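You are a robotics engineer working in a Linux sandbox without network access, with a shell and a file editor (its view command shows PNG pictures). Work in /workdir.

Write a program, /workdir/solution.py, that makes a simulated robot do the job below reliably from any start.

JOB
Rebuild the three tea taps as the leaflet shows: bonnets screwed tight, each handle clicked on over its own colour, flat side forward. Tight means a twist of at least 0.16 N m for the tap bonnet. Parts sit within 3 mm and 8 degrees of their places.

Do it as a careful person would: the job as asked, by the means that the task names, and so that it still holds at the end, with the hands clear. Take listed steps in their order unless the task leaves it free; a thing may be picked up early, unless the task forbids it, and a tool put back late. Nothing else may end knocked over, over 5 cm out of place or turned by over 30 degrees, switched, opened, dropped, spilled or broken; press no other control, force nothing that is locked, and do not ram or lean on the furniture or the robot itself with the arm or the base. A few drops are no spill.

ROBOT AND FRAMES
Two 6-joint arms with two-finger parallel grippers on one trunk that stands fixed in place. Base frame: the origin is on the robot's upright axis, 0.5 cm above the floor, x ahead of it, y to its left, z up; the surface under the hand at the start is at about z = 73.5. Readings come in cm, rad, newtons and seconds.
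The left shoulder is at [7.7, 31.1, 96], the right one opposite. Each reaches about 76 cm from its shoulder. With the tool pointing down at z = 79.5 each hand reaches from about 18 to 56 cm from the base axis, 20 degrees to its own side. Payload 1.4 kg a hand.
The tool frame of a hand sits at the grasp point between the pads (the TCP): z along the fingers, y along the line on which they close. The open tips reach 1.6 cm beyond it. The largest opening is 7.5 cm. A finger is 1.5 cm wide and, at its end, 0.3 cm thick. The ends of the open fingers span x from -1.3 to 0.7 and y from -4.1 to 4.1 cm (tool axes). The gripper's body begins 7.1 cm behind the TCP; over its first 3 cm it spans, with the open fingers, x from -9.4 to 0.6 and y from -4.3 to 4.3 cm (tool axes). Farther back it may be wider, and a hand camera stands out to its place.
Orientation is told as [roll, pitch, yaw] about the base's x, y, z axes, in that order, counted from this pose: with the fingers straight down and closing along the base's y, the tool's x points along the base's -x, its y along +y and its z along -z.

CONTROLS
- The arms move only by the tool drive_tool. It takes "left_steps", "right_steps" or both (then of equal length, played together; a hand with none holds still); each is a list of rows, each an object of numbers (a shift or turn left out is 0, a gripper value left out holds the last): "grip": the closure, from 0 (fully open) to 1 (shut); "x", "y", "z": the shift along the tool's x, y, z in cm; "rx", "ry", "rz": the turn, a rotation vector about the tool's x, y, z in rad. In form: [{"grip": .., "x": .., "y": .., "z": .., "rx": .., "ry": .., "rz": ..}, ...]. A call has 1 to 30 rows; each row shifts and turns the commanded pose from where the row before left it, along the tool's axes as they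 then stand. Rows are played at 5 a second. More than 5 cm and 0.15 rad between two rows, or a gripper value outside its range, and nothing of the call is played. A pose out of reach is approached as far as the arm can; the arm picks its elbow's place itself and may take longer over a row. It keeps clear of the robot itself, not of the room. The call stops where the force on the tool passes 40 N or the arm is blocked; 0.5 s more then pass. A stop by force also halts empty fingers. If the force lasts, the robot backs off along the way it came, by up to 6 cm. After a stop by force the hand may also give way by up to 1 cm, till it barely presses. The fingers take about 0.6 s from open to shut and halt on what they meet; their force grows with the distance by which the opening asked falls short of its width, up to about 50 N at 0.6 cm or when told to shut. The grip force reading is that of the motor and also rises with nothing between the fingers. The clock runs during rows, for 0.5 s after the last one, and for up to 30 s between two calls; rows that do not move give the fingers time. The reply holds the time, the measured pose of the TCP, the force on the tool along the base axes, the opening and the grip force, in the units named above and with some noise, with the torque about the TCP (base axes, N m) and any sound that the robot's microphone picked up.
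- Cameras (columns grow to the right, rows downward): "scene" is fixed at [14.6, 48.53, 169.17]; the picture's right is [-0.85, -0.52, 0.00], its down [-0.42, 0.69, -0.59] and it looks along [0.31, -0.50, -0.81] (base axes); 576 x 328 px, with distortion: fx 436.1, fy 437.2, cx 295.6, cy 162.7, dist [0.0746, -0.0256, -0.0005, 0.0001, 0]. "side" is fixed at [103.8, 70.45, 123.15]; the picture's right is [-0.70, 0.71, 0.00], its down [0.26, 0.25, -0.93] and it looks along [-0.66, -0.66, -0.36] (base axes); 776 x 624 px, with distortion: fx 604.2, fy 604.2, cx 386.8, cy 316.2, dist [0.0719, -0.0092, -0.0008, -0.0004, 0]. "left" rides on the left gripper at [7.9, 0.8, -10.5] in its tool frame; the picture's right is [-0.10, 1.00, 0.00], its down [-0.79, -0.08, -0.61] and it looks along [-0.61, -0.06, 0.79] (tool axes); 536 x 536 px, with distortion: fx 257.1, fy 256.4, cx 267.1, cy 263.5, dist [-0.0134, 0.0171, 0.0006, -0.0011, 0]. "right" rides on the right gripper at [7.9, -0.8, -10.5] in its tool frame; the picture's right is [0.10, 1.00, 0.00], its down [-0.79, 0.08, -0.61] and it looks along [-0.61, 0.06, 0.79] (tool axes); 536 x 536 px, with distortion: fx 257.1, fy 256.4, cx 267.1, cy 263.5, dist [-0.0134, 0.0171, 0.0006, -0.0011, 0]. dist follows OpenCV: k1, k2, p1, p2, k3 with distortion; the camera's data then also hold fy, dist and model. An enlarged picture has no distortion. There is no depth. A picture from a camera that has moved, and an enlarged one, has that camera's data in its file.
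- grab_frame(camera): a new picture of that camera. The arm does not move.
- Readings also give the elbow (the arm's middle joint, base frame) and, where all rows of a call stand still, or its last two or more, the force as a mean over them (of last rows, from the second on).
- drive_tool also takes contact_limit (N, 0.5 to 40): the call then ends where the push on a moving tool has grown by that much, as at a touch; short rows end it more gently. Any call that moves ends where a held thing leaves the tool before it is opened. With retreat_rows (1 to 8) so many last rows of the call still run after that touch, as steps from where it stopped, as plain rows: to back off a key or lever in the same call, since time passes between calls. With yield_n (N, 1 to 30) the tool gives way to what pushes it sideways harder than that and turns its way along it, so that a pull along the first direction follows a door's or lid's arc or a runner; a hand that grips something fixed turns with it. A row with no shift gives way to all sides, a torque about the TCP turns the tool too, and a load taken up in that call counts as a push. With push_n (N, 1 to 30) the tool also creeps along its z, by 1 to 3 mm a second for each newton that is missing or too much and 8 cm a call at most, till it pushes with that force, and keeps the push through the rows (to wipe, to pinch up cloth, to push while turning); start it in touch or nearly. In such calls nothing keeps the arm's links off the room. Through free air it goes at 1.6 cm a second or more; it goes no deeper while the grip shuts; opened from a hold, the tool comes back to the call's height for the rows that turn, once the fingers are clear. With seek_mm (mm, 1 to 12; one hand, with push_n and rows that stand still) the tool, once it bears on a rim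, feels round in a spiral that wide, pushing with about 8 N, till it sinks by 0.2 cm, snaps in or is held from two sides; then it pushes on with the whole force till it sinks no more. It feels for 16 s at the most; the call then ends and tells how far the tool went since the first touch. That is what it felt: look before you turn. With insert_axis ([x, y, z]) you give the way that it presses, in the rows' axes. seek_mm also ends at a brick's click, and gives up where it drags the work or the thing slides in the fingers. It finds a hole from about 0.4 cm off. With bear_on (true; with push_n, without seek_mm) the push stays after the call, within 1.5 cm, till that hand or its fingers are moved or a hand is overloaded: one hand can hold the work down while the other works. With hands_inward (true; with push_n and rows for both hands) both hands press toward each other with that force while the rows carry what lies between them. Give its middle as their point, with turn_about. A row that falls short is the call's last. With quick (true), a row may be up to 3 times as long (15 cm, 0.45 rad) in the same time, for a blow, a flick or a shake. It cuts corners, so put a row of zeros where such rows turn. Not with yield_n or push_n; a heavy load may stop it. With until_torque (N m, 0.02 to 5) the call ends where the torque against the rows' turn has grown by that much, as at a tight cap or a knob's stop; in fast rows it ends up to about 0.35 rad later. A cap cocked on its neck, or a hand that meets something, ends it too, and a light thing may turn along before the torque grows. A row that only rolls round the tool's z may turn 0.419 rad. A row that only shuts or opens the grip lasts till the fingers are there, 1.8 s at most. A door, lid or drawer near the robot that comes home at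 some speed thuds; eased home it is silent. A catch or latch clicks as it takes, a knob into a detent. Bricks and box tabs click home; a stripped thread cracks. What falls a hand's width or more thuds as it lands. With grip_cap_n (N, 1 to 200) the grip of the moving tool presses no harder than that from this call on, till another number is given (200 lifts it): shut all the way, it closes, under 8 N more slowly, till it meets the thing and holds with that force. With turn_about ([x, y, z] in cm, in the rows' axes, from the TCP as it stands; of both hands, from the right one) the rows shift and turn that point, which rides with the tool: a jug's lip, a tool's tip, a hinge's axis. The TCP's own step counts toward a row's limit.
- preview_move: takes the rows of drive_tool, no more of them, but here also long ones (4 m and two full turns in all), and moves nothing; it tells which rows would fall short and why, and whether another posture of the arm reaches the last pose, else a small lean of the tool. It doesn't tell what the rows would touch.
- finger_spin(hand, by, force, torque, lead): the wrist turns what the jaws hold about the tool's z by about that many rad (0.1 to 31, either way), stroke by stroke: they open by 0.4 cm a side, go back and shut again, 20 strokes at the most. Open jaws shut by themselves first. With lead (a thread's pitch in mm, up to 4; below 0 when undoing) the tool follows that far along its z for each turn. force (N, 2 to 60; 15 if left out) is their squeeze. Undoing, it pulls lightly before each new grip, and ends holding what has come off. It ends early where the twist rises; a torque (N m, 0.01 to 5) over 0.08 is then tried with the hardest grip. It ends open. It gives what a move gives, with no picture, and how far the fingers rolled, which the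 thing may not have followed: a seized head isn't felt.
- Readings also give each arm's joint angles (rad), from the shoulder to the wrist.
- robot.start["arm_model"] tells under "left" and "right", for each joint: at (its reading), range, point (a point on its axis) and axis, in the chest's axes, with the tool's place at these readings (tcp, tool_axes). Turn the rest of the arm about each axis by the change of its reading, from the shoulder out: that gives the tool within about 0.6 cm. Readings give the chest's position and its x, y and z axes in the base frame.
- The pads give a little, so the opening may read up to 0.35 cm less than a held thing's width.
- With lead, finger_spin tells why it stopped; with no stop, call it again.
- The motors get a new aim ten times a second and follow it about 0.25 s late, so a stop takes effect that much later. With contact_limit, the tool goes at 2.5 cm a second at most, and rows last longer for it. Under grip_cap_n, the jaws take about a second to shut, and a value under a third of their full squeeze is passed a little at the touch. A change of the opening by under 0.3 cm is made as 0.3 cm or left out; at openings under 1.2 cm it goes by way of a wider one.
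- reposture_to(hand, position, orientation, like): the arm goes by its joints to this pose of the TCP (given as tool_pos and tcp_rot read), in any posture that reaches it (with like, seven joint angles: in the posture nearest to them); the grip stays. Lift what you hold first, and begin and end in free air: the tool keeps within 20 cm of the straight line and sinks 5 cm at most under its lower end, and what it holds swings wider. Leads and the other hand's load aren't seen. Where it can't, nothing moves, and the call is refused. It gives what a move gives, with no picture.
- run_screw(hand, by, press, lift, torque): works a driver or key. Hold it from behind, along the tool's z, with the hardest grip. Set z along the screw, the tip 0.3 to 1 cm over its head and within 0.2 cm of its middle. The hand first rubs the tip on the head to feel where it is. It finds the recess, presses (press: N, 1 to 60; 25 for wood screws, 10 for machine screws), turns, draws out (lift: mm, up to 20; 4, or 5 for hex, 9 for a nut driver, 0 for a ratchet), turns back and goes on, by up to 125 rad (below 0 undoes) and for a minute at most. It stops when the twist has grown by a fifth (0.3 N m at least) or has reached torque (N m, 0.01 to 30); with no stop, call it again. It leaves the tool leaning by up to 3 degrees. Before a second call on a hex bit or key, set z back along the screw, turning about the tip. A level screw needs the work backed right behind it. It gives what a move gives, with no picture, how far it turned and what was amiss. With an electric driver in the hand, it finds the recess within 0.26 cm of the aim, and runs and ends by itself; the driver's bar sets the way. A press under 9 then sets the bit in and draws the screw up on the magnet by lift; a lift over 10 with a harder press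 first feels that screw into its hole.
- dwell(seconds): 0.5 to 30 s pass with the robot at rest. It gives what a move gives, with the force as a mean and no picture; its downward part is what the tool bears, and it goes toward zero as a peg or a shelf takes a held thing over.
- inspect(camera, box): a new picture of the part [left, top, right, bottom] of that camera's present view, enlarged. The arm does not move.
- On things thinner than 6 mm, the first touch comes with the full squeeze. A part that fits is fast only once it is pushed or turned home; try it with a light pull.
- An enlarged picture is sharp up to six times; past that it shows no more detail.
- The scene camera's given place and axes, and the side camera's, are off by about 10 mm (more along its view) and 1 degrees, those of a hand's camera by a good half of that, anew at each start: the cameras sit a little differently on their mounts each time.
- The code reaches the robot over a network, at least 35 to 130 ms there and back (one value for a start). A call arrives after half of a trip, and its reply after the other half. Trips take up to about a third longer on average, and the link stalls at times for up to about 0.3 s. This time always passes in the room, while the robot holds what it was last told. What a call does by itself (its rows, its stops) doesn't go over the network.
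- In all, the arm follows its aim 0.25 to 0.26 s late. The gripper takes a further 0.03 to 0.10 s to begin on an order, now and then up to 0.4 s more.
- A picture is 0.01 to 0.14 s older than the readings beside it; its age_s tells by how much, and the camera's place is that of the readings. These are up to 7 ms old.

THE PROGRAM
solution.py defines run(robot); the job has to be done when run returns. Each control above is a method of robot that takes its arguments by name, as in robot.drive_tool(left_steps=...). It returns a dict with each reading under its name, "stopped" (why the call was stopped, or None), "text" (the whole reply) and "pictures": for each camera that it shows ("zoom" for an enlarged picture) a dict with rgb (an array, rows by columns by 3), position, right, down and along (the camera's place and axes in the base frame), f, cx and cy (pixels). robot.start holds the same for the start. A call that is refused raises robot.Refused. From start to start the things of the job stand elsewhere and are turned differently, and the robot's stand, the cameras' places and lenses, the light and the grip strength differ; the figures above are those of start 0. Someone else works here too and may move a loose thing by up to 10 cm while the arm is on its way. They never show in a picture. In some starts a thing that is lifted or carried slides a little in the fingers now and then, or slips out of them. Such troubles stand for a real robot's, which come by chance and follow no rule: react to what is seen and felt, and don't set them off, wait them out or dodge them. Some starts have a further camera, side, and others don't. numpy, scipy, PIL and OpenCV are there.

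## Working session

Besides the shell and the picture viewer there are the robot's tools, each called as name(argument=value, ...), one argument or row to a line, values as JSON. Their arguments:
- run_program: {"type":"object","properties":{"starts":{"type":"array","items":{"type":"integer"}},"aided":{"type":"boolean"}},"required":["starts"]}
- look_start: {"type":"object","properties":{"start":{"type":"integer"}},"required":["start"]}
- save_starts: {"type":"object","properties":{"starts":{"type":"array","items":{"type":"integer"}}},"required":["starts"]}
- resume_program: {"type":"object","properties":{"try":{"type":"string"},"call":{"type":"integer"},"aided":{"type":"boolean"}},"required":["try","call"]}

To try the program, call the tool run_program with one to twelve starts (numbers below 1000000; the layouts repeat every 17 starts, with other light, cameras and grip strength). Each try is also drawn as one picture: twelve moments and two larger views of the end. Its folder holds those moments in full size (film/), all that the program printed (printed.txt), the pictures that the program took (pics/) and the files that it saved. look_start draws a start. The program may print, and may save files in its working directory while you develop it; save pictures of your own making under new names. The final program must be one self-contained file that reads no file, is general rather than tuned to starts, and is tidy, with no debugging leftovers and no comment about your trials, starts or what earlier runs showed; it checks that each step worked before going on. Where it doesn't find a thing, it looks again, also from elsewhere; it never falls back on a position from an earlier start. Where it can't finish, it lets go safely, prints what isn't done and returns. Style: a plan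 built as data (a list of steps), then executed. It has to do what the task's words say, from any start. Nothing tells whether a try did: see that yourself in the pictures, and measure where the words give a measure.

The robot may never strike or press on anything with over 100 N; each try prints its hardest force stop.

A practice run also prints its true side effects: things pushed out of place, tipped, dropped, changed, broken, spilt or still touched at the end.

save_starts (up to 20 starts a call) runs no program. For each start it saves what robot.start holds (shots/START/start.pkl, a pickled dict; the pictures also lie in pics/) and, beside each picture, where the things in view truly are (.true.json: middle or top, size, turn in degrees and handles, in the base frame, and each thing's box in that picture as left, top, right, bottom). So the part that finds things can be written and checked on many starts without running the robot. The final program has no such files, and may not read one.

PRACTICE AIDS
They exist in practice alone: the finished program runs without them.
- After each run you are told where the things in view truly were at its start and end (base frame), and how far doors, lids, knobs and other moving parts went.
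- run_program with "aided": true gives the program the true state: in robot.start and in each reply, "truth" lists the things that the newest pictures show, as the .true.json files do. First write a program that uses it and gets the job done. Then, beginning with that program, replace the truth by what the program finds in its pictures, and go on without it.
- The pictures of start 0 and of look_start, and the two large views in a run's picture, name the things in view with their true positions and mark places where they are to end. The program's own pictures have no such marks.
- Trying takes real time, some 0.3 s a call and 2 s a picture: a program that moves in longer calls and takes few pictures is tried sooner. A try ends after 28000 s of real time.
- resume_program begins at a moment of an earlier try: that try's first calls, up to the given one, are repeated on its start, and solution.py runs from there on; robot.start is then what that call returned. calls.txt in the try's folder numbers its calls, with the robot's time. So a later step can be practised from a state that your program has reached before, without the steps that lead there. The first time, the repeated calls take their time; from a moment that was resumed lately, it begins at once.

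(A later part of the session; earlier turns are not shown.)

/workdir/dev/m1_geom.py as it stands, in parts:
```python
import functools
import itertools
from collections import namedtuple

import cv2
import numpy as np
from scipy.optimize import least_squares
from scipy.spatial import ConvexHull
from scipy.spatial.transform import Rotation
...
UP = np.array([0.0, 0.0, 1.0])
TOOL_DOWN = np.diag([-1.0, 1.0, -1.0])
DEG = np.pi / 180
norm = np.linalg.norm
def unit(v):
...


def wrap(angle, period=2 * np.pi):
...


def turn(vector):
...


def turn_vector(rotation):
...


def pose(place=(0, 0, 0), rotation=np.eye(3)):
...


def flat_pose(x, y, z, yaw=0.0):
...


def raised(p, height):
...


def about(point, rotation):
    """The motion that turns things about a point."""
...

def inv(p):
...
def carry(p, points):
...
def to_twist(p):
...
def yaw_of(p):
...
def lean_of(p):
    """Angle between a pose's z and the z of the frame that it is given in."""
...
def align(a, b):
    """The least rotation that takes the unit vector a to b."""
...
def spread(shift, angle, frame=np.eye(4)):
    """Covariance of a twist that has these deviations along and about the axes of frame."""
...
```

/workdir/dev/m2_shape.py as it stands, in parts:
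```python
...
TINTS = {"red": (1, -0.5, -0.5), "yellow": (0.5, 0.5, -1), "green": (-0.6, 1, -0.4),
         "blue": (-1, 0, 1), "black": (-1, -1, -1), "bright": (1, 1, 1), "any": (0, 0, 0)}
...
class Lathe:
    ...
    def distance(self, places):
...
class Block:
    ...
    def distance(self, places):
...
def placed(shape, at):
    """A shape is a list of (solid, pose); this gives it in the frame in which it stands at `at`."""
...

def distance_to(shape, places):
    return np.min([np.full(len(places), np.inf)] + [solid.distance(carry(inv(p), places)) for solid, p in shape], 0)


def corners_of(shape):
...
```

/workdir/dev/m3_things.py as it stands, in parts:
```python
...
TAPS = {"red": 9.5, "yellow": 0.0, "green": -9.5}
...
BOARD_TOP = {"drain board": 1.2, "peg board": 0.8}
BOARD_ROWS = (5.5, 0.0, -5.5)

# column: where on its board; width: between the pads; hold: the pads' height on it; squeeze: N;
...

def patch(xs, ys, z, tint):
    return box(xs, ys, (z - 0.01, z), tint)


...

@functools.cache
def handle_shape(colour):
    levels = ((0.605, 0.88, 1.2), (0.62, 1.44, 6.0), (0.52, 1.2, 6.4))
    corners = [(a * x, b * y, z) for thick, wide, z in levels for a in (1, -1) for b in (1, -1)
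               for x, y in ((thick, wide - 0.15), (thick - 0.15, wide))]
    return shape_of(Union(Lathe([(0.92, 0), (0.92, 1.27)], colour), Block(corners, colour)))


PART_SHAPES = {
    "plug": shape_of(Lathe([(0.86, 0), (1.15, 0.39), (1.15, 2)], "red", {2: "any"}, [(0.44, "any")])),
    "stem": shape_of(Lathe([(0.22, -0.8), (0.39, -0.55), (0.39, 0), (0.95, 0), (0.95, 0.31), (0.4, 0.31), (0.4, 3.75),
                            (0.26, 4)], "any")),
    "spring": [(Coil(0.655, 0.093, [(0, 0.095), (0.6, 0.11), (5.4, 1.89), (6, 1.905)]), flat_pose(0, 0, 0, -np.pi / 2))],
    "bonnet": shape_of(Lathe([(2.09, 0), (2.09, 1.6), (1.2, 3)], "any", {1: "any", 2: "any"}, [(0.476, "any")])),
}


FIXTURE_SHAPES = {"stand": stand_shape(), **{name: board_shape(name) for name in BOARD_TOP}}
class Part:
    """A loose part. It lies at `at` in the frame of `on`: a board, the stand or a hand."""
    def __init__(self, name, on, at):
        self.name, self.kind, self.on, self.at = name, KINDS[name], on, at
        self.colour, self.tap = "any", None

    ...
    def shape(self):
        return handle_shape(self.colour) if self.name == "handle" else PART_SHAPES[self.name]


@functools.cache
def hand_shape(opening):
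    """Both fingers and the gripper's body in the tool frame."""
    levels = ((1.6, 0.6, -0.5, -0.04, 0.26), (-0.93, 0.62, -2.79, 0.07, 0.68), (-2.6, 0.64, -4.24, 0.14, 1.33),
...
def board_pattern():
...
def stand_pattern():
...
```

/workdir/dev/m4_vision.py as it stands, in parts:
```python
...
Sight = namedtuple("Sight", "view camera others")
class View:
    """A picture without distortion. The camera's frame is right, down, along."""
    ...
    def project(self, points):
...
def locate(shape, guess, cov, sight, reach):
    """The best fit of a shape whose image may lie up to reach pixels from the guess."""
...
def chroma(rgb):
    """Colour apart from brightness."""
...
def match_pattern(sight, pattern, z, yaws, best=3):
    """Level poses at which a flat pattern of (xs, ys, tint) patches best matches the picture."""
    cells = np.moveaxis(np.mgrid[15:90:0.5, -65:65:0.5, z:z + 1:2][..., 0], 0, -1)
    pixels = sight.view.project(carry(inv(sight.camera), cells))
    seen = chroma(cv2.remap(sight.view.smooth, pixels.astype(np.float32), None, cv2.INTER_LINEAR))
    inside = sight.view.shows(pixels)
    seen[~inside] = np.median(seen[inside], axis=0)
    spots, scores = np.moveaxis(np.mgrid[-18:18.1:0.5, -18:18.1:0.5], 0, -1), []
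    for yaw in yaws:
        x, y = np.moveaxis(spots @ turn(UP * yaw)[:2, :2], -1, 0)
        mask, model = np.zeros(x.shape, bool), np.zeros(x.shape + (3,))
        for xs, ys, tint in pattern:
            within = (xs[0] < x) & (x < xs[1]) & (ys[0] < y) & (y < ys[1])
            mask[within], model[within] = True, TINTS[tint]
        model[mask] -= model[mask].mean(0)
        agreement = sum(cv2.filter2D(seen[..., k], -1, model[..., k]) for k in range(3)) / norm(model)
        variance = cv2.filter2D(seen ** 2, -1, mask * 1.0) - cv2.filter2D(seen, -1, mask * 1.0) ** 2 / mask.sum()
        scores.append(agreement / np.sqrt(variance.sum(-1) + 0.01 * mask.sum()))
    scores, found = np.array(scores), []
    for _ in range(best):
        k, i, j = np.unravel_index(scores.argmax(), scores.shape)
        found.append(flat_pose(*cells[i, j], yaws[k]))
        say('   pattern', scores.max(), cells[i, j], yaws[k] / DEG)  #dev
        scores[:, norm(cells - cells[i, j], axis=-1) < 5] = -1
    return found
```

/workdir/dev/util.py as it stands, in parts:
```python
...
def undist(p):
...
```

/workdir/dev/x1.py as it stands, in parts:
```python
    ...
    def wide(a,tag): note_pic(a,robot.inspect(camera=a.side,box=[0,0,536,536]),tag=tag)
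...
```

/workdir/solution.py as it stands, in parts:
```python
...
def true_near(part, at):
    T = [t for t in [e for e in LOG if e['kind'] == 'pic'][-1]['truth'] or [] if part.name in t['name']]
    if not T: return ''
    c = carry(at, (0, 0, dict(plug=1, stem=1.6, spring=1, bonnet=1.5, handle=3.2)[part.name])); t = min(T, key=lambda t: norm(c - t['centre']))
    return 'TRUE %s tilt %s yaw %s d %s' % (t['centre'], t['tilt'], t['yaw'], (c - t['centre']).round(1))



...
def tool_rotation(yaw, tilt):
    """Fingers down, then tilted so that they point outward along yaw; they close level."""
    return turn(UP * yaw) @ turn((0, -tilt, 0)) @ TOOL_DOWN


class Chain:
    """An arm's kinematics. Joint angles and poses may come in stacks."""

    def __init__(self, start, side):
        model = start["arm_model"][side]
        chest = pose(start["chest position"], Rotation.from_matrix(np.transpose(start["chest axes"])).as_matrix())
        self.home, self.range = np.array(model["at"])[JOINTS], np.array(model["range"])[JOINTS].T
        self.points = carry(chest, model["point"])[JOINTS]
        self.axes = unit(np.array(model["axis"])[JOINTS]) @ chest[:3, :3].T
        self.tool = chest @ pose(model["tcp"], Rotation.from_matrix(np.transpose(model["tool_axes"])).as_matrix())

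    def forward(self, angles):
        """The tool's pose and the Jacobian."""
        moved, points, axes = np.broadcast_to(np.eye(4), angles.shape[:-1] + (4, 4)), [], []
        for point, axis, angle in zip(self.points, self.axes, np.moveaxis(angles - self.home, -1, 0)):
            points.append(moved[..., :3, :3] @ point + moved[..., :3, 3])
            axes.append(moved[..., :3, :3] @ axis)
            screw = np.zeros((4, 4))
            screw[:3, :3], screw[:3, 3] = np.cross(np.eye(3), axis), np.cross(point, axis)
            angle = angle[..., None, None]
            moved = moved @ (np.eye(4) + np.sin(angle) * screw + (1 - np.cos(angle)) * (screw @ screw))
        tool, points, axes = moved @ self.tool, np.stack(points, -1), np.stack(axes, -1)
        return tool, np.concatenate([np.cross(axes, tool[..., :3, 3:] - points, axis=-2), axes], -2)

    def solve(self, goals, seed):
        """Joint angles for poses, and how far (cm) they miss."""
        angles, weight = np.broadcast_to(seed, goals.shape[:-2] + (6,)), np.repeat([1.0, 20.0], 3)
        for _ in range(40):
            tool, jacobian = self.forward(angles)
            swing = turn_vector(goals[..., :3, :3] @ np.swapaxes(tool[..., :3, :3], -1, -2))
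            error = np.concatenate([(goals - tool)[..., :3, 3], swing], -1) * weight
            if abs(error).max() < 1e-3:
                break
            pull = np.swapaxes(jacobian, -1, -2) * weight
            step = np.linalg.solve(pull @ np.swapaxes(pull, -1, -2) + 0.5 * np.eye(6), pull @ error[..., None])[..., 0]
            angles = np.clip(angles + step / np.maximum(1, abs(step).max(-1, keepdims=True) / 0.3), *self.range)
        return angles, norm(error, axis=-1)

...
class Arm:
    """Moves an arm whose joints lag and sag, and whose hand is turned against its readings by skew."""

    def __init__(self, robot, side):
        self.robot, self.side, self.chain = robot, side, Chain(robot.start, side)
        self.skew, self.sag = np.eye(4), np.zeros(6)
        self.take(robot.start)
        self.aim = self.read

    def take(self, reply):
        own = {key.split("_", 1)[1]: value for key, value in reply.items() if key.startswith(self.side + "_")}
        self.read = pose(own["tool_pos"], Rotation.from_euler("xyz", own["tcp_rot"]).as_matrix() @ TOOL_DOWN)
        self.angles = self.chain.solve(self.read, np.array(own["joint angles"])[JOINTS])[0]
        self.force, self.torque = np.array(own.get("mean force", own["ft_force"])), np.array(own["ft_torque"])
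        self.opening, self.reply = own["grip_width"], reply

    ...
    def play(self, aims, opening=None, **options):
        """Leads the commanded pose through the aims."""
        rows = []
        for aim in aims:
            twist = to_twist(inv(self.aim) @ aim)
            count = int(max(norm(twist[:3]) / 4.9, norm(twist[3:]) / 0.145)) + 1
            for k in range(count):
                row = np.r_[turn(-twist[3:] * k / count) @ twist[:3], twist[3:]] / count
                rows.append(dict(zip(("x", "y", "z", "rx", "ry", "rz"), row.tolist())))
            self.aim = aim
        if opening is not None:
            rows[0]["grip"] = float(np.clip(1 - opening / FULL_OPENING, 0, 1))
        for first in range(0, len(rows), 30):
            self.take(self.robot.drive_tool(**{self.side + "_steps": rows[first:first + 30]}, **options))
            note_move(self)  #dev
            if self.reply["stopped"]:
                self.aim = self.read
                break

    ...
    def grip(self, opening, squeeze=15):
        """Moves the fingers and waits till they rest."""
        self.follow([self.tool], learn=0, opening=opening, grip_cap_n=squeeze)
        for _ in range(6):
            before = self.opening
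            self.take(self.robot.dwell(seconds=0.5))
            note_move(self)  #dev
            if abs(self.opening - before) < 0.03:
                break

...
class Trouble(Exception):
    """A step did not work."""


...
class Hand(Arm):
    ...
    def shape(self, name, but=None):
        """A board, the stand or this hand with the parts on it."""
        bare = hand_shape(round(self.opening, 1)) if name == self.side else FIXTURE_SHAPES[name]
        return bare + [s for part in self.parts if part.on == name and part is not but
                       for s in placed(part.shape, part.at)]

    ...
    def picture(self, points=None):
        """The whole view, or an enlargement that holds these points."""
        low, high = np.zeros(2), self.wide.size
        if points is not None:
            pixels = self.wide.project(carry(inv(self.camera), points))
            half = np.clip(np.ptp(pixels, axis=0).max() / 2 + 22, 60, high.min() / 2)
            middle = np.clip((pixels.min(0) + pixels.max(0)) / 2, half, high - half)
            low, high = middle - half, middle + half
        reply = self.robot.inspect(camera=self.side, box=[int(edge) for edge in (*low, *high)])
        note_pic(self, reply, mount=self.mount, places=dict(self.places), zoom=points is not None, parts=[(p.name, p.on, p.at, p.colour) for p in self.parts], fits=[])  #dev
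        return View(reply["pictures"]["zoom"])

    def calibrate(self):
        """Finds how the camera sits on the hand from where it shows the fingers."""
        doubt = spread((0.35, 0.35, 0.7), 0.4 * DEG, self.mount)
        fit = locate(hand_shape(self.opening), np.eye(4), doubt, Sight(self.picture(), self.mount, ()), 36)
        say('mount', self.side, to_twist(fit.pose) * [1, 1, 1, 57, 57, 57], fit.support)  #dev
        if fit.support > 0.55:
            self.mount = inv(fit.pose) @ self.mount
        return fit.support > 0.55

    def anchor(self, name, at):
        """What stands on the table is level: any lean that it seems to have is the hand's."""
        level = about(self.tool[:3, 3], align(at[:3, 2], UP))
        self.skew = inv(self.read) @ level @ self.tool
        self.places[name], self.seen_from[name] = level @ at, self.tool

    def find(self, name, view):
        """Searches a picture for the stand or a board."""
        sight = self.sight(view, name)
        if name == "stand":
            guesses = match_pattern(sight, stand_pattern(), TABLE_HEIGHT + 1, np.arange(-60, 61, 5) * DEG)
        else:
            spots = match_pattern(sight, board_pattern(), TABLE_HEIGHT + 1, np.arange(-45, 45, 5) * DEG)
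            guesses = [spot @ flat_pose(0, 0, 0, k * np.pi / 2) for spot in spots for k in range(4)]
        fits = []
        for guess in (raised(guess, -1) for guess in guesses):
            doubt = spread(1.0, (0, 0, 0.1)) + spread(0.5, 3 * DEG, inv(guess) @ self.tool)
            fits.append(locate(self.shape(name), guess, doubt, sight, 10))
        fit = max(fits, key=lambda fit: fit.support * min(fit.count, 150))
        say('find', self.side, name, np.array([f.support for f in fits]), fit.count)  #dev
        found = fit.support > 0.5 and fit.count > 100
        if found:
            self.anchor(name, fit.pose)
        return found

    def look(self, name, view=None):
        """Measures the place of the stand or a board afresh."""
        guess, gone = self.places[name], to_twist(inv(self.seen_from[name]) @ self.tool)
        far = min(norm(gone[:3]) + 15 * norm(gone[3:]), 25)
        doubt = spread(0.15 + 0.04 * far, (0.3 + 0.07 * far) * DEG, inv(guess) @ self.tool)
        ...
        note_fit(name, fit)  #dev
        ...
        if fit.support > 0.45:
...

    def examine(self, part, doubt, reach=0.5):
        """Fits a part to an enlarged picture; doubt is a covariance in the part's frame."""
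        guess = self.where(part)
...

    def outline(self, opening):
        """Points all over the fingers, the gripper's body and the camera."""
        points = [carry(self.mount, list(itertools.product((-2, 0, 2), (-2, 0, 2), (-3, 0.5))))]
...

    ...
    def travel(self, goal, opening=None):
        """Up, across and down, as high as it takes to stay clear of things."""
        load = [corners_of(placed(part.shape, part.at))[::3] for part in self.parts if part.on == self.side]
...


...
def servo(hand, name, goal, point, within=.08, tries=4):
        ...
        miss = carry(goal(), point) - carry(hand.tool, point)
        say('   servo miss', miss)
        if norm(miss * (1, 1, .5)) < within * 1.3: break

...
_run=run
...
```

```bash
cd /workdir && grep -v -E 'look|servo' runs/010_start17/out.txt | cut -c1-200 | tail -62; python3 - <<'E'
import json,glob,numpy as np
for s in range(17):
    T={}
    for f in glob.glob(f'/workdir/shots/{s}/pics/*.true.json'):
        for t in json.load(open(f))['things']: T[(t['name'],tuple(t['centre']))]=t
    T=list(T.values())
    def c(n): 
        x=[t for t in T if n in t['name']];return (np.mean([t['centre'] for t in x],0)[:2].round(0).tolist(),x[0]['yaw']+90,len(x)) if x else None
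    print(s,'stem',c('stem'),'bon',c('bonnet'),'han',c('handle'),'roll',c('roll'),set(t['name'] for t in T if not any(k in t['name'] for k in('stem','bonnet','handle','roll','plug','spring'))))
E
```

```text
      tw 47.50 lag 0.30 tz 0.05 [ 0.17 -0.23 -0.01] [1.6 0.3 2.3] 4.13
      tw 32.50 lag 0.35 tz 0.03 [ 0.19 -0.27 -0.04] [ 0.4 -0.3  2.9] 4.13
      tw 17.50 lag 0.63 tz 0.07 [ 0.18 -0.23 -0.08] [-1.4 -1.2  1.9] 4.13
      tw 2.50 lag 0.51 tz 0.07 [ 0.17 -0.32 -0.09] [1.5 1.2 4.1] 4.13
      tw -12.50 lag 0.76 tz 0.05 [ 0.08 -0.28 -0.15] [-1.8 -2.7  3.6] 4.13
   examine 359 bonnet stand 0.51 490 moved(tool) [0.02 0.   0.07] [ 0.04  0.09 -0.01] TRUE [50.3, -3.7, 84.1] tilt 0 yaw 31.0 d [-0.   0.1 -0. ]
STROKE 7 [-0.02 -0.03  8.91] 0.08
      tw 62.50 lag 0.55 tz 0.07 [ 0.16 -0.07  0.38] [4.2 1.1 3.4] 4.13
      tw 47.50 lag 0.42 tz 0.07 [ 0.25 -0.21  0.33] [-2.4 -1.  -0.1] 4.13
      tw 32.50 lag 1.12 tz 0.20 [ 0.18 -0.17  0.31] [-0.6 -1.3  3.5] 4.13
      tw 17.50 lag 1.60 tz 0.28 [ 0.36 -0.26  0.27] [4.4 0.  3.6] 4.13
      tw 2.50 lag 1.03 tz 0.10 [-0.01 -0.25  0.19] [-0.5 -1.3  1.7] 4.10
      tw -12.50 lag 1.63 tz 0.26 [-0.01 -0.35  0.08] [-1.6 -1.5  2.8] 4.11
   examine 372 bonnet stand 0.53 496 moved(tool) [ 0.05 -0.04  0.03] [ 0.21  0.02 -0.05] TRUE [50.3, -3.7, 84.1] tilt 0 yaw -22.0 d [-0.   0.1 -0.1]
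STROKE 8 [ 0.01 -0.08  8.87] 0.20
      tw 62.50 lag 1.30 tz 0.15 [ 0.31  0.03 -0.19] [2.2 0.6 3.7] 4.17
      tw 47.50 lag 1.15 tz 0.19 [ 0.38  0.06 -0.4 ] [3.5 1.  2.9] 4.03
      tw 32.50 lag 1.75 tz 0.21 [ 0.85  0.16 -0.36] [4.5 0.2 2.8] 4.11
      tw 17.50 lag 0.07 tz 0.03 [ 1.46  0.23 -0.33] [5.  1.6 1.9] 3.88
      tw 2.50 lag 0.40 tz 0.17 [ 1.81 -0.07 -0.37] [ 0.2 -1.2 -1.3] 3.59
   !! 381 399.90 stopped in row 3 (right hand): the held thing left the tool; the commanded pose is now the measured one ['stopped in row 3 (right hand): the held thing left the tool; the commanded po
      tw -12.50 lag -0.21 tz -0.01 [ 2.64 -0.74 -0.19] [3.8 2.1 1. ] 2.31
   examine 394 bonnet stand 0.53 489 moved(tool) [-0.03  0.02  0.05] [-0.18 -0.18  0.04] TRUE [50.3, -3.7, 84.1] tilt 0 yaw -26.0 d [ 0.1 -0.1 -0.1]
STROKE 9 [ 0.   -0.03  8.83] 0.09
      tw 62.50 lag 1.75 tz 0.23 [0.17 0.08 0.09] [3.3 1.  2.2] 4.17
      tw 47.50 lag 0.29 tz 0.01 [ 0.36  0.18 -0.06] [-0.2 -0.8  2. ] 4.05
      tw 32.50 lag 1.65 tz 0.25 [ 0.57  0.34 -0.1 ] [5.1 2.6 2.2] 4.11
      tw 17.50 lag 0.64 tz 0.12 [ 1.2   0.27 -0.07] [4.3 2.5 0.6] 3.98
      tw 2.50 lag -0.19 tz 0.09 [ 1.62  0.09 -0.04] [6.3 1.8 0.7] 3.59
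   !! 403 427.00 stopped in row 3 (right hand): the held thing left the tool; the commanded pose is now the measured one ['stopped in row 3 (right hand): the held thing left the tool; the commanded po
      tw -12.50 lag -1.02 tz -0.01 [ 2.59 -0.58  0.12] [3.4 1.3 1.5] 1.90
   examine 407 bonnet stand 0.38 434 moved(tool) [ 0.03  0.01 -0.02] [-0.03  0.14  0.02] TRUE [50.3, -3.7, 84.1] tilt 0 yaw -30.0 d [ 0.  -0.1 -0.2]
END [-0.02 -0.01  8.84]
PICK handle tilt 33.00 yaw 0.00 0.00 0.21 0.13
   examine 413 handle peg board 0.58 216 moved(tool) [ 0.01 -0.03 -0.02] [0.99 0.02 1.09] TRUE [64.4, -32.1, 77.8] tilt 0 yaw -61.0 d [ 0.2 -0.1 -0.4]
   closed 2.79 39.60 450.00 [-0.11  0.04 -0.32]
   examine 428 handle right 0.55 147 moved(tool) [-0.09 -0.14  0.44] [ 1.91 -2.41  0.16] TRUE [64.4, -32.1, 77.8] tilt 1 yaw -61.0 d [ 0.4  0.  -0.7]
   examine 430 handle right 0.42 209 moved(tool) [-0.06 -0.07  0.06] [-0.22  0.69 -0.54] TRUE [64.3, -32.1, 79.8] tilt 1 yaw -61.0 d [ 0.4 -0.  -0.3]
   examine 433 handle right 0.66 201 moved(tool) [-0.07 -0.08  0.03] [ 0.36 -0.95 -0.65] TRUE [50.1, -3.6, 94.2] tilt 1 yaw -90.0 d [ 0.3 -0.2 -0.4]
   examine 443 handle right 0.63 202 moved(tool) [ 0. -0.  0.] [-0.03  0.11 -0.15] TRUE [50.3, -3.7, 90.4] tilt 1 yaw -91.0 d [ 0.4 -0.4 -0.3]
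      lower 444 [0.   0.09 2.15] [1.2 1.8 1.3] 2.79
      lower 445 [-0.    0.06  1.72] [2.7 1.6 1.2] 2.79
      lower 446 [-0.01  0.03  1.32] [1.2 0.5 0.6] 2.79
      lower 447 [0.07 0.07 1.06] [0.7 1.  0.2] 2.79
      lower 448 [0.09 0.08 0.85] [-1.2 -1.2  2.8] 2.79
      lower 449 [0.11 0.1  0.85] [-0.2  0.9  4.7] 2.79
      lower 450 [0.08 0.07 0.82] [0.9 0.5 5.1] 2.79
      lower 451 [0.07 0.08 0.76] [-0.2  1.1  8.9] 2.79
   examine 453 handle right 0.60 166 moved(tool) [ 0.03 -0.03 -0.01] [0.89 0.5  0.61] TRUE [50.3, -3.7, 88.9] tilt 0 yaw -91.0 d [ 0.4 -0.3 -0.4]
   lowered False [ 0.1  -0.   11.92]
   push 8 [-0.01  0.1  11.89] [-1.3 -0.5  6.9]
   push 12 [-0.04 -0.   11.76] [-1.7 -2.   9.6]
   !! 457 475.00 None ['heard: snap']
   push 16 [-0.22  0.01 11.66] [ 0.2  1.  15.7]
   push 20 [-0.32 -0.1  11.51] [-4.3 -1.3 18.6]
   push 25 [-0.6  -0.22 10.95] [-2.7 -0.6 23.5]
   push 30 [-0.64 -0.24 10.62] [-0.3  1.1 28.4]
   examine 460 handle right 0.70 132 moved(tool) [ 0.01 -0.08 -0.03] [ 0.93  0.1  -0.15] TRUE [50.3, -3.7, 88.8] tilt 0 yaw -91.0 d [-0.3 -0.5 -1.6]
   !! 462 479.20 None ['heard: pop']
   !! 463 480.30 None ['heard: snap']
   examine 465 handle stand 0.64 225 moved(tool) [-0.62  0.03 -0.95] [-0.59  0.05 -1.  ] TRUE [50.3, -3.6, 88.8] tilt 0 yaw -90.0 d [ 0.4 -0.4 -0.3]
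   now at [ 0.07  0.02 11.74]
0 stem ([51.0, 20.0], 1.0, 3) bon ([53.0, -32.0], 29.0, 3) han ([62.0, -27.0], 29.0, 3) roll ([61.0, 46.0], -1.0, 1) set()
1 stem ([52.0, 19.0], -5.0, 3) bon ([37.0, -36.0], -25.0, 3) han ([46.0, -40.0], -25.0, 3) roll None {'blue peg board'}
2 stem ([52.0, 23.0], -2.0, 3) bon ([53.0, -32.0], -13.0, 3) han ([62.0, -34.0], -13.0, 3) roll ([63.0, 43.0], -3.0, 1) set()
3 stem ([48.0, 29.0], 0.0, 3) bon ([58.0, -27.0], 38.0, 3) han ([66.0, -21.0], 38.0, 3) roll ([54.0, 54.0], 7.0, 1) set()
4 stem ([51.0, 33.0], 11.0, 3) bon ([45.0, -23.0], 19.0, 3) han ([54.0, -20.0], 19.0, 3) roll None {'blue drain board'}
5 stem ([54.0, 27.0], 5.0, 3) bon ([41.0, -30.0], -10.0, 3) han ([51.0, -31.0], -10.0, 3) roll ([55.0, 49.0], 3.0, 1) set()
6 stem ([46.0, 30.0], 20.0, 3) bon ([45.0, -27.0], -3.0, 3) han ([54.0, -27.0], -3.0, 3) roll ([55.0, 50.0], 3.0, 1) set()
7 stem ([40.0, 28.0], 4.0, 3) bon ([52.0, -23.0], 8.0, 3) han ([62.0, -22.0], 8.0, 3) roll ([58.0, 52.0], 5.0, 1) set()
8 stem ([45.0, 29.0], -16.0, 3) bon ([56.0, -25.0], 11.0, 3) han ([66.0, -23.0], 11.0, 3) roll ([55.0, 49.0], 4.0, 1) set()
9 stem ([45.0, 26.0], 1.0, 3) bon ([52.0, -28.0], -6.0, 3) han ([62.0, -29.0], -6.0, 3) roll ([58.0, 49.0], 2.0, 1) set()
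10 stem ([57.0, 23.0], -12.0, 3) bon ([40.0, -31.0], -25.0, 3) han ([49.0, -35.0], -25.0, 3) roll None {'blue peg board'}
11 stem ([60.0, 20.0], -7.0, 3) bon ([39.0, -34.0], -23.0, 3) han ([48.0, -38.0], -23.0, 3) roll None {'blue peg board'}
12 stem ([61.0, 27.0], 17.0, 3) bon ([38.0, -31.0], 1.0, 3) han ([47.0, -31.0], 1.0, 3) roll ([59.0, 48.0], 1.0, 1) set()
13 stem ([56.0, 23.0], 29.0, 3) bon ([52.0, -28.0], 1.0, 3) han ([62.0, -28.0], 1.0, 3) roll ([62.0, 45.0], -1.0, 1) set()
14 stem ([49.0, 33.0], 43.0, 3) bon ([49.0, -23.0], -10.0, 3) han ([59.0, -25.0], -10.0, 3) roll ([56.0, 54.0], 6.0, 1) set()
15 stem ([53.0, 29.0], -27.0, 3) bon ([55.0, -29.0], -3.0, 3) han ([65.0, -29.0], -3.0, 3) roll ([57.0, 50.0], 4.0, 1) set()
16 stem ([54.0, 30.0], -9.0, 3) bon ([47.0, -28.0], 7.0, 3) han ([56.0, -27.0], 7.0, 3) roll ([58.0, 51.0], 3.0, 1) set()
```

View /workdir/runs/010_start17/film.png

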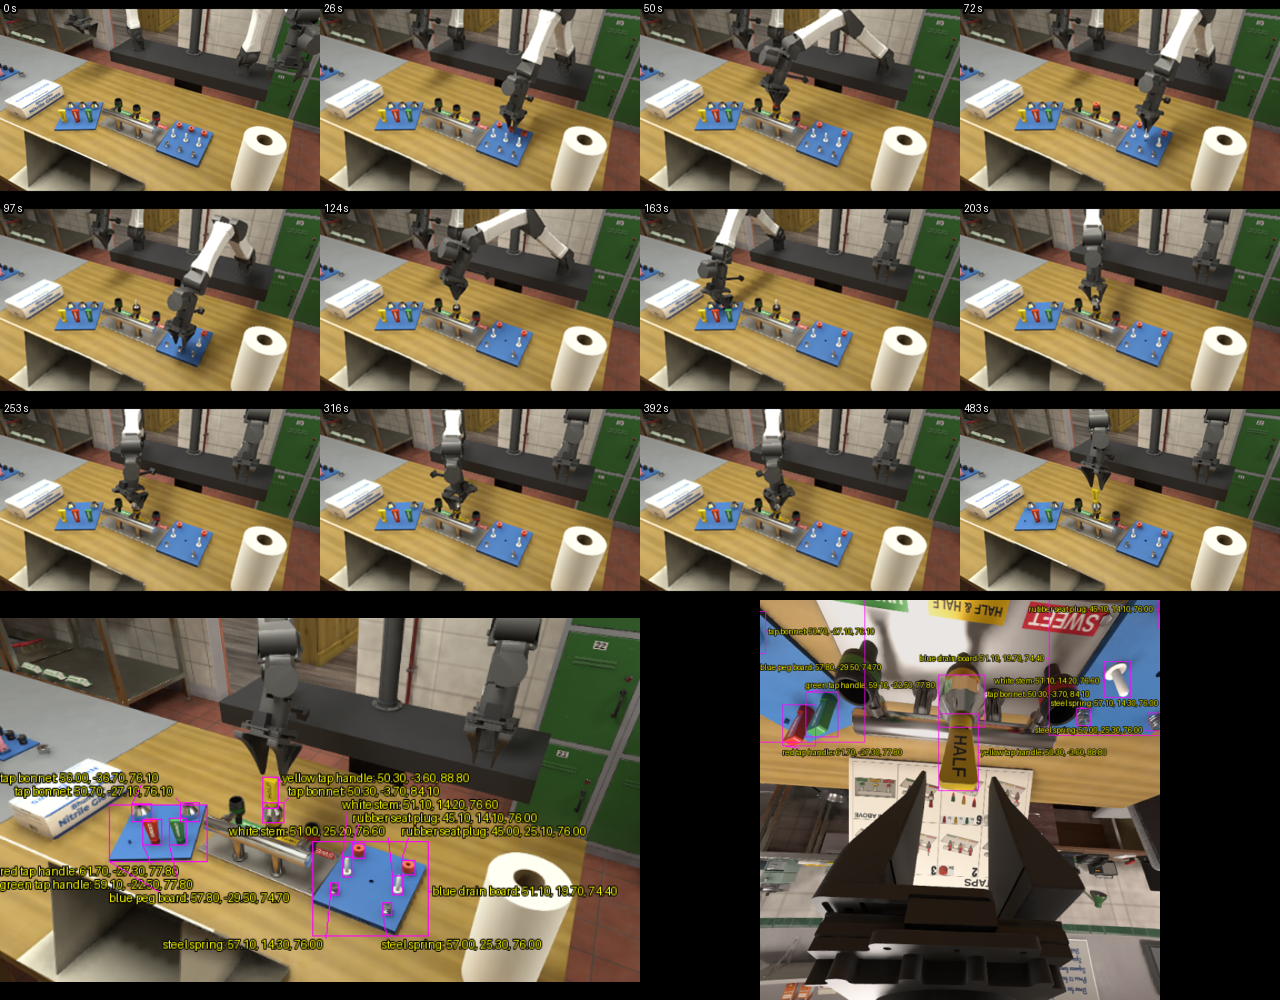

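```bash
cd /workdir && head -14 runs/010_start17/calls.txt | cut -c1-220; wc -l runs/010_start17/calls.txt; cat > dev/stands.py <<'E'
import sys;sys.path.insert(0,'/workdir/dev')
from util import *
import m4_vision as V
from m4_vision import *
V.say=lambda *a:None
import json
out={}
for s in range(17):
    st=pickle.load(open(f'/workdir/shots/{s}/start.pkl','rb'))
    v=View(undist(st['pictures']['scene']));sg=Sight(v,v.stated,())
    g=match_pattern(sg,stand_pattern(),74,np.arange(-30,31,2)*DEG,1)[0]
    b=match_pattern(sg,board_pattern(),74.5,np.arange(-45,45,5)*DEG,4)
    T={}
    for f in glob.glob(f'/workdir/shots/{s}/pics/*.true.json'):
        for t in json.load(open(f))['things']: T[(t['name'],tuple(t['centre']))]=t
    T=list(T.values())
    def c(n,col,top):
        x=[t for t in T if n in t['name']];m=np.mean([t['centre'] for t in x],0);z=[t for t in T if 'bonnet' in t['name']][0]['foot_top_z'][0]-.8
        return flat_pose(m[0],m[1],z,(x[0]['yaw']+90)*DEG)@pose((-col,0,0))
    D,P=c('stem',0,1.2),c('bonnet',-5,.8)
    off=np.mean([min(((B-k)[:2,3] for k in b),key=norm) for B in(D,P)],0)
    g[:2,3]+=off;g[2,3]=D[2,3]
    out[s]={'stand':g,'drain board':D,'peg board':P}
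    print(s,g[:3,3].round(1),round(yaw_of(g)/DEG),off.round(1),'side' in st['pictures'])
pickle.dump(out,open('/workdir/tmp/layouts.pkl','wb'))
print(st['arm_model']['left'])
E
OMP_NUM_THREADS=1 python3 dev/stands.py
```

```text
1 2.2 s drive_tool
2 2.4 s inspect
3 4.1 s drive_tool
4 4.2 s inspect
5 8.8 s drive_tool
6 8.9 s inspect
7 10.7 s drive_tool
8 10.8 s inspect
9 15.2 s drive_tool
10 18.3 s drive_tool
11 18.5 s inspect
12 19.9 s drive_tool
13 20.1 s inspect
14 20.5 s inspect
466 runs/010_start17/calls.txt
0 [48.2 -3.9 73.5] 2 [-0.3 -0.4] True
1 [50.8 -9.3 73.1] -6 [-1.7 -1.3] True
2 [50.4 -6.1 73.7] -2 [ 0.4 -0.1] True
3 [48.2  3.6 73.9] 8 [0.2 0.1] True
4 [51.1  4.4 74.5] 6 [1.6 0.4] True
5 [48.9 -1.6 74.5] 4 [-0.1 -2.1] True
6 [48.6 -0.4 74.5] 4 [ 1.6 -0.9] True
7 [53.3  1.3 73.4] 6 [-1.2  1.3] True
8 [49.4 -0.9 73.1] 4 [2.4 2.1] True
9 [50.3 -5.2 73.3] 4 [-1.7 -1.2] True
10 [51.  -3.7 73.1] -2 [1.5 0.3] True
11 [50.4 -6.4 74.8] -4 [-0.6  1.6] True
12 [50.6 -2.3 74. ] 2 [-1.4 -0.3] True
13 [50.2 -6.  74.7] -2 [ 1.7 -4.5] True
14 [51.   2.7 73.2] 6 [-1.5 -0.3] True
15 [50.3 -1.2 73. ] 4 [-1.7  2.3] True
16 [49.3 -0.4 73.8] 4 [3.3 2.1] True
{'at': [-0.68173, 0.07487, 0.0, 1.68442, 1.37637, 1.58476, -0.67858], 'range': [[-2.58309, 3.01942], [-1.53589, 2.05949], [0.0, 0.0], [0.03491, 3.05433], [-1.53589, 1.53589], [0.03491, 3.10669], [-2.05949, 2.05949]], 'point': [[6.0, 30.0, -4.09], [7.55, 31.26, 0.0], [7.55, 31.26, 0.0], [9.09, 32.5, 26.33], [28.65, 48.38, 27.63], [31.75, 50.9, 20.25], [28.67, 48.46, 16.7]], 'axis': [[0.0, 0.0, -1.0], [-0.6302, 0.7765, 0.0], [0.0, 0.0, 0.0], [-0.6302, 0.7765, 0.0], [-0.6302, 0.7765, 0.0], [0.7764, 0.6302, 0.0059], [0.0042, -0.0145, 0.9999]], 'slides': [False, False, False, False, False, False, False], 'tcp': [24.21, 48.63, 3.62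], 'tool_axes': [[-1.0, -0.0032, 0.0041], [-0.0032, 0.9999, 0.0145], [-0.0042, 0.0145, -0.9999]]}
```

```bash
cd /workdir/dev && mkdir -p old && cp m*.py old/ && python3 - <<'E'
import re
def sub(f,a,b,n=1):
    s=open(f).read();assert a in s,(f,a);open(f,'w').write(s.replace(a,b,n))
sub('m1_geom.py','from scipy.optimize import least_squares\n','')
sub('m2_shape.py','''def distance_to(shape, places):
    return np.min([np.full(len(places), np.inf)] + [solid.distance(carry(inv(p), places)) for solid, p in shape], 0)
''','''@functools.cache
def ball_round(solid):
    corners = solid.corners()
    middle = (corners.min(0) + corners.max(0)) / 2
    return middle, norm(corners - middle, axis=1).max()


def distance_to(shape, places, limit=4.0):
    out = np.full(len(places), limit)
    for solid, p in shape:
        middle, radius = ball_round(solid)
        near = np.flatnonzero(((places - carry(p, middle)) ** 2).sum(1) < (radius + limit) ** 2)
        if len(near):
            out[near] = np.minimum(out[near], solid.distance(carry(inv(p), places[near])))
    return out
''')
sub('m3_things.py',open('m3_things.py').read().split('BOARD_ROWS = (5.5, 0.0, -5.5)\n')[1].split('\n\ndef patch')[0],'''
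# column: where on its board; width: between the pads; gape: the fingers' opening round it; hold: the pads'
# height on it; squeeze: N. Heights in the tap: clear of it, where it is let go, and seated.
Kind = namedtuple("Kind", "board column width gape hold squeeze clear release seat")
KINDS = {
    "plug": Kind("drain board", -6.0, 2.2, 3.9, 1.65, 12, 9.7, 8.85, 7.0),
    "stem": Kind("drain board", 0.0, 0.8, 2.6, 2.9, 20, 10.5, 8.9, 9.0),
    "spring": Kind("drain board", 6.0, 1.5, 3.1, 1.4, 10, 13.0, 9.45, 9.3),
    "bonnet": Kind("peg board", -5.0, 4.2, 5.3, 1.0, 30, 13.0, 9.3, 8.75),
    "handle": Kind("peg board", 4.5, 2.9, 4.5, 5.2, 45, 13.0, 11.85, 11.75),
}
''')
sub('m3_things.py','''        return handle_shape(self.colour) if self.name == "handle" else PART_SHAPES[self.name]
''','''        return handle_shape(self.colour) if self.name == "handle" else PART_SHAPES[self.name]

    @property
    def middle(self):
        return ball_round(self.shape[0][0])[0]
''')
E
cat > m5_arm.py <<'E'
from m4_vision import *  #dev

# ---------------------------------------------------------------- moving an arm

JOINTS = [0, 1, 3, 4, 5, 6]
FRICTION_LAG = np.array([4, 16, 8, 8, 7, 6]) * 1e-3
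BACKLASH = np.array([2.7, 0, 0, 0, 1, 0]) * 1e-3
STIFFNESS = np.array([80, 80, 80, 10, 10, 10]) * 100.0
LEAST_ROOM = np.array([0.05, 0.05, 0.2, 0.06, 0.15, 0.06])
EASY_ROOM = np.array([0.3, 0.3, 1.15, 0.3, 0.6, 0.3])
FULL_OPENING = 7.5


def tool_rotation(yaw, tilt):
    """Fingers down, then tilted so that they point outward along yaw; they close level."""
    return turn(UP * yaw) @ turn((0, -tilt, 0)) @ TOOL_DOWN


class Chain:
    """An arm's kinematics. Joint angles and poses may come in stacks."""

    def __init__(self, start, side):
        model = start["arm_model"][side]
        chest = pose(start["chest position"], Rotation.from_matrix(np.transpose(start["chest axes"])).as_matrix())
        self.home, self.range = np.array(model["at"])[JOINTS], np.array(model["range"])[JOINTS].T
        self.points = carry(chest, model["point"])[JOINTS]
        self.axes = unit(np.array(model["axis"])[JOINTS]) @ chest[:3, :3].T
        self.tool = chest @ pose(model["tcp"], Rotation.from_matrix(np.transpose(model["tool_axes"])).as_matrix())

    def forward(self, angles):
        """The tool's pose and the Jacobian."""
        moved, points, axes = np.broadcast_to(np.eye(4), angles.shape[:-1] + (4, 4)), [], []
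        for point, axis, angle in zip(self.points, self.axes, np.moveaxis(angles - self.home, -1, 0)):
            points.append(moved[..., :3, :3] @ point + moved[..., :3, 3])
            axes.append(moved[..., :3, :3] @ axis)
            screw = np.zeros((4, 4))
            screw[:3, :3], screw[:3, 3] = np.cross(np.eye(3), axis), np.cross(point, axis)
            angle = angle[..., None, None]
            moved = moved @ (np.eye(4) + np.sin(angle) * screw + (1 - np.cos(angle)) * (screw @ screw))
        tool, points, axes = moved @ self.tool, np.stack(points, -1), np.stack(axes, -1)
        return tool, np.concatenate([np.cross(axes, tool[..., :3, 3:] - points, axis=-2), axes], -2)

    def solve(self, goals, seed=None):
        """Joint angles for poses, and how far (cm) they miss."""
        seed = self.home * (0, 1, 1, 1, 1, 0) if seed is None else seed
        angles, weight = np.broadcast_to(seed, goals.shape[:-2] + (6,)), np.repeat([1.0, 20.0], 3)
        for _ in range(30):
            tool, jacobian = self.forward(angles)
            swing = turn_vector(goals[..., :3, :3] @ np.swapaxes(tool[..., :3, :3], -1, -2))
            error = np.concatenate([(goals - tool)[..., :3, 3], swing], -1) * weight
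            if abs(error).max() < 1e-3:
                break
            pull = np.swapaxes(jacobian, -1, -2) * weight
            step = np.linalg.solve(pull @ np.swapaxes(pull, -1, -2) + 0.5 * np.eye(6), pull @ error[..., None])[..., 0]
            angles = np.clip(angles + step / np.maximum(1, abs(step).max(-1, keepdims=True) / 0.3),
                             self.range[0] + (0, 0, 0.1, 0, 0, 0), self.range[1])
        return angles, norm(error, axis=-1)

    def strain(self, goals):
        """How near poses bring the joints to their ends and the elbow to stretching; inf out of reach."""
        angles, miss = self.solve(goals)
        room = np.minimum(angles - self.range[0], self.range[1] - angles)
        reached = (miss < 0.05) & (room > LEAST_ROOM).all(-1)
        return np.where(reached, (np.maximum(1 - room / EASY_ROOM, 0) ** 2).sum(-1), np.inf)


class Arm:
    """Moves an arm whose joints lag and sag, and whose hand is turned against its readings by skew."""

    def __init__(self, robot, side):
        self.robot, self.side, self.chain = robot, side, Chain(robot.start, side)
        self.skew, self.sag, self.angles = np.eye(4), np.zeros(6), self.chain.home
        self.take(robot.start)
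        self.aim = self.read

    def take(self, reply):
        own = {key.split("_", 1)[1]: value for key, value in reply.items() if key.startswith(self.side + "_")}
        self.read = pose(own["tool_pos"], Rotation.from_euler("xyz", own["tcp_rot"]).as_matrix() @ TOOL_DOWN)
        motors = self.chain.solve(self.read, np.array(own["joint angles"])[JOINTS])[0]
        self.angles = np.clip(self.angles, motors - BACKLASH, motors + BACKLASH)
        self.posture = self.chain.forward(self.angles)[0]
        self.force, self.torque = np.array(own["ft_force"]), np.array(own["ft_torque"])
        self.opening, self.stopped = own["grip_width"], reply.get("stopped")
        note_move(self, reply)  #dev

    @property
    def tool(self):
        return self.posture @ self.skew

    def play(self, aims, opening=None, **options):
        """Leads the commanded pose through the aims."""
        rows = []
        for aim in aims:
            twist = to_twist(inv(self.aim) @ aim)
            count = int(max(norm(twist[:3]) / 4.9, norm(twist[3:]) / 0.145)) + 1
            for k in range(count):
                row = np.r_[turn(-twist[3:] * k / count) @ twist[:3], twist[3:]] / count
                rows.append(dict(zip(("x", "y", "z", "rx", "ry", "rz"), row.tolist())))
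            self.aim = aim
        if opening is not None:
            rows[0]["grip"] = float(np.clip(1 - opening / FULL_OPENING, 0, 1))
        for first in range(0, len(rows), 30):
            self.take(self.robot.drive_tool(**{self.side + "_steps": rows[first:first + 30]}, **options))
            if self.stopped:
                self.aim = self.read
                break

    def follow(self, poses, push=0.0, twist=0.0, learn=0.0, **options):
        """Takes the tool through poses, ahead by what friction holds back and by what it takes to push down
        (N) and to twist clockwise (N m). The share learn of the miss that remains is put down to sag."""
        before, trend, aims = self.angles, 0, []
        for angles in self.chain.solve(np.array(poses) @ inv(self.skew))[0]:
            trend = np.clip(trend + (angles - before) / 0.0025, -2, 2)
            load = self.chain.forward(angles)[1].T @ (0, 0, -push, 0, 0, -100 * twist) / STIFFNESS
            aims.append(self.chain.forward(angles + (FRICTION_LAG + BACKLASH) * np.tanh(trend) + self.sag + load)[0])
            before = angles
        self.play(aims, **options)
        if not self.stopped:
            self.sag = np.clip(self.sag + learn * np.clip(before - self.angles, -0.01, 0.01), -0.03, 0.03)

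    def grip(self, opening, squeeze=15):
        """Moves the fingers and waits till they rest."""
        self.follow([self.tool], opening=opening, grip_cap_n=squeeze)
        for _ in range(6):
            before = self.opening
            if abs(before - opening) < 0.15:
                break
            self.take(self.robot.dwell(seconds=0.5))
            if abs(self.opening - before) < 0.03:
                break

    def line(self, start, goal, step):
        shift, swing = (goal - start)[:3, 3], turn_vector(goal[:3, :3] @ start[:3, :3].T)
        count = int(max(norm(shift) / step, norm(swing) / 0.12)) + 1
        return [pose(start[:3, 3] + share * shift, turn(share * swing) @ start[:3, :3])
                for share in np.arange(1, count + 1) / count]

    def arc(self, start, goal):
        """The way between two poses on which all joints turn evenly."""
        first, last = self.chain.solve(np.array([start, goal]) @ inv(self.skew))[0]
        count = int(norm((last - first) / (0.06, 0.07, 0.08, 0.12, 0.12, 0.13))) + 2
        return list(self.chain.forward(np.linspace(first, last, count)[1:])[0] @ self.skew)

    def go(self, goal, step=3.0, **options):
        self.follow(self.line(self.tool, goal, step), **options)

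    def misses(self, goal, point):
        """How far (cm) this point of the tool frame is from where goal puts it; height and turn count less."""
        shift = carry(goal, point) - carry(self.tool, point)
        return max(norm(shift * (1, 1, 0.5)), 4 * norm(to_twist(inv(goal) @ self.tool)[3:]))

    def settle(self, goal, point, within):
        for _ in range(6):
            if self.misses(goal, point) < within:
                break
            self.go(goal, step=1.0, learn=0.3)
E
cat > m6_hand.py <<'E'
from m5_arm import *  #dev

# ---------------------------------------------------------------- an arm with its camera

PAD = np.array([-0.1, 0.0, 1.25])
TABLE_HEIGHT = 73.5


class Trouble(Exception):
    """A step did not work."""


class SeeingArm(Arm):
    """Readings are off by more than the parts allow, so each arm keeps the places of the stand and the
    boards as its own camera last showed them, and looks again after every longer move."""

    def __init__(self, robot, side, parts):
        self.parts, self.places, self.seen_from = parts, {}, {}
        super().__init__(robot, side)
        self.outward = 1 if side == "left" else -1
        self.wide = View(robot.start["pictures"][side])
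        self.mount = inv(self.read) @ self.wide.stated

    @property
    def camera(self):
        return self.tool @ self.mount

    @property
    def held(self):
        return next((part for part in self.parts if part.on == self.side), None)

    def frame(self, name):
        return self.tool if name == self.side else self.places[name]

    def where(self, part):
        return self.frame(part.on) @ part.at

    def shape(self, name, but=None):
        """A board, the stand or this hand with the parts on it."""
        bare = hand_shape(round(self.opening, 1)) if name == self.side else FIXTURE_SHAPES[name]
        return bare + [s for part in self.parts if part.on == name and part is not but
                       for s in placed(part.shape, part.at)]

    def things(self, but=None):
        return [s for name, at in self.places.items() if name != but for s in placed(self.shape(name, but), at)]

    def sight(self, view, but=None):
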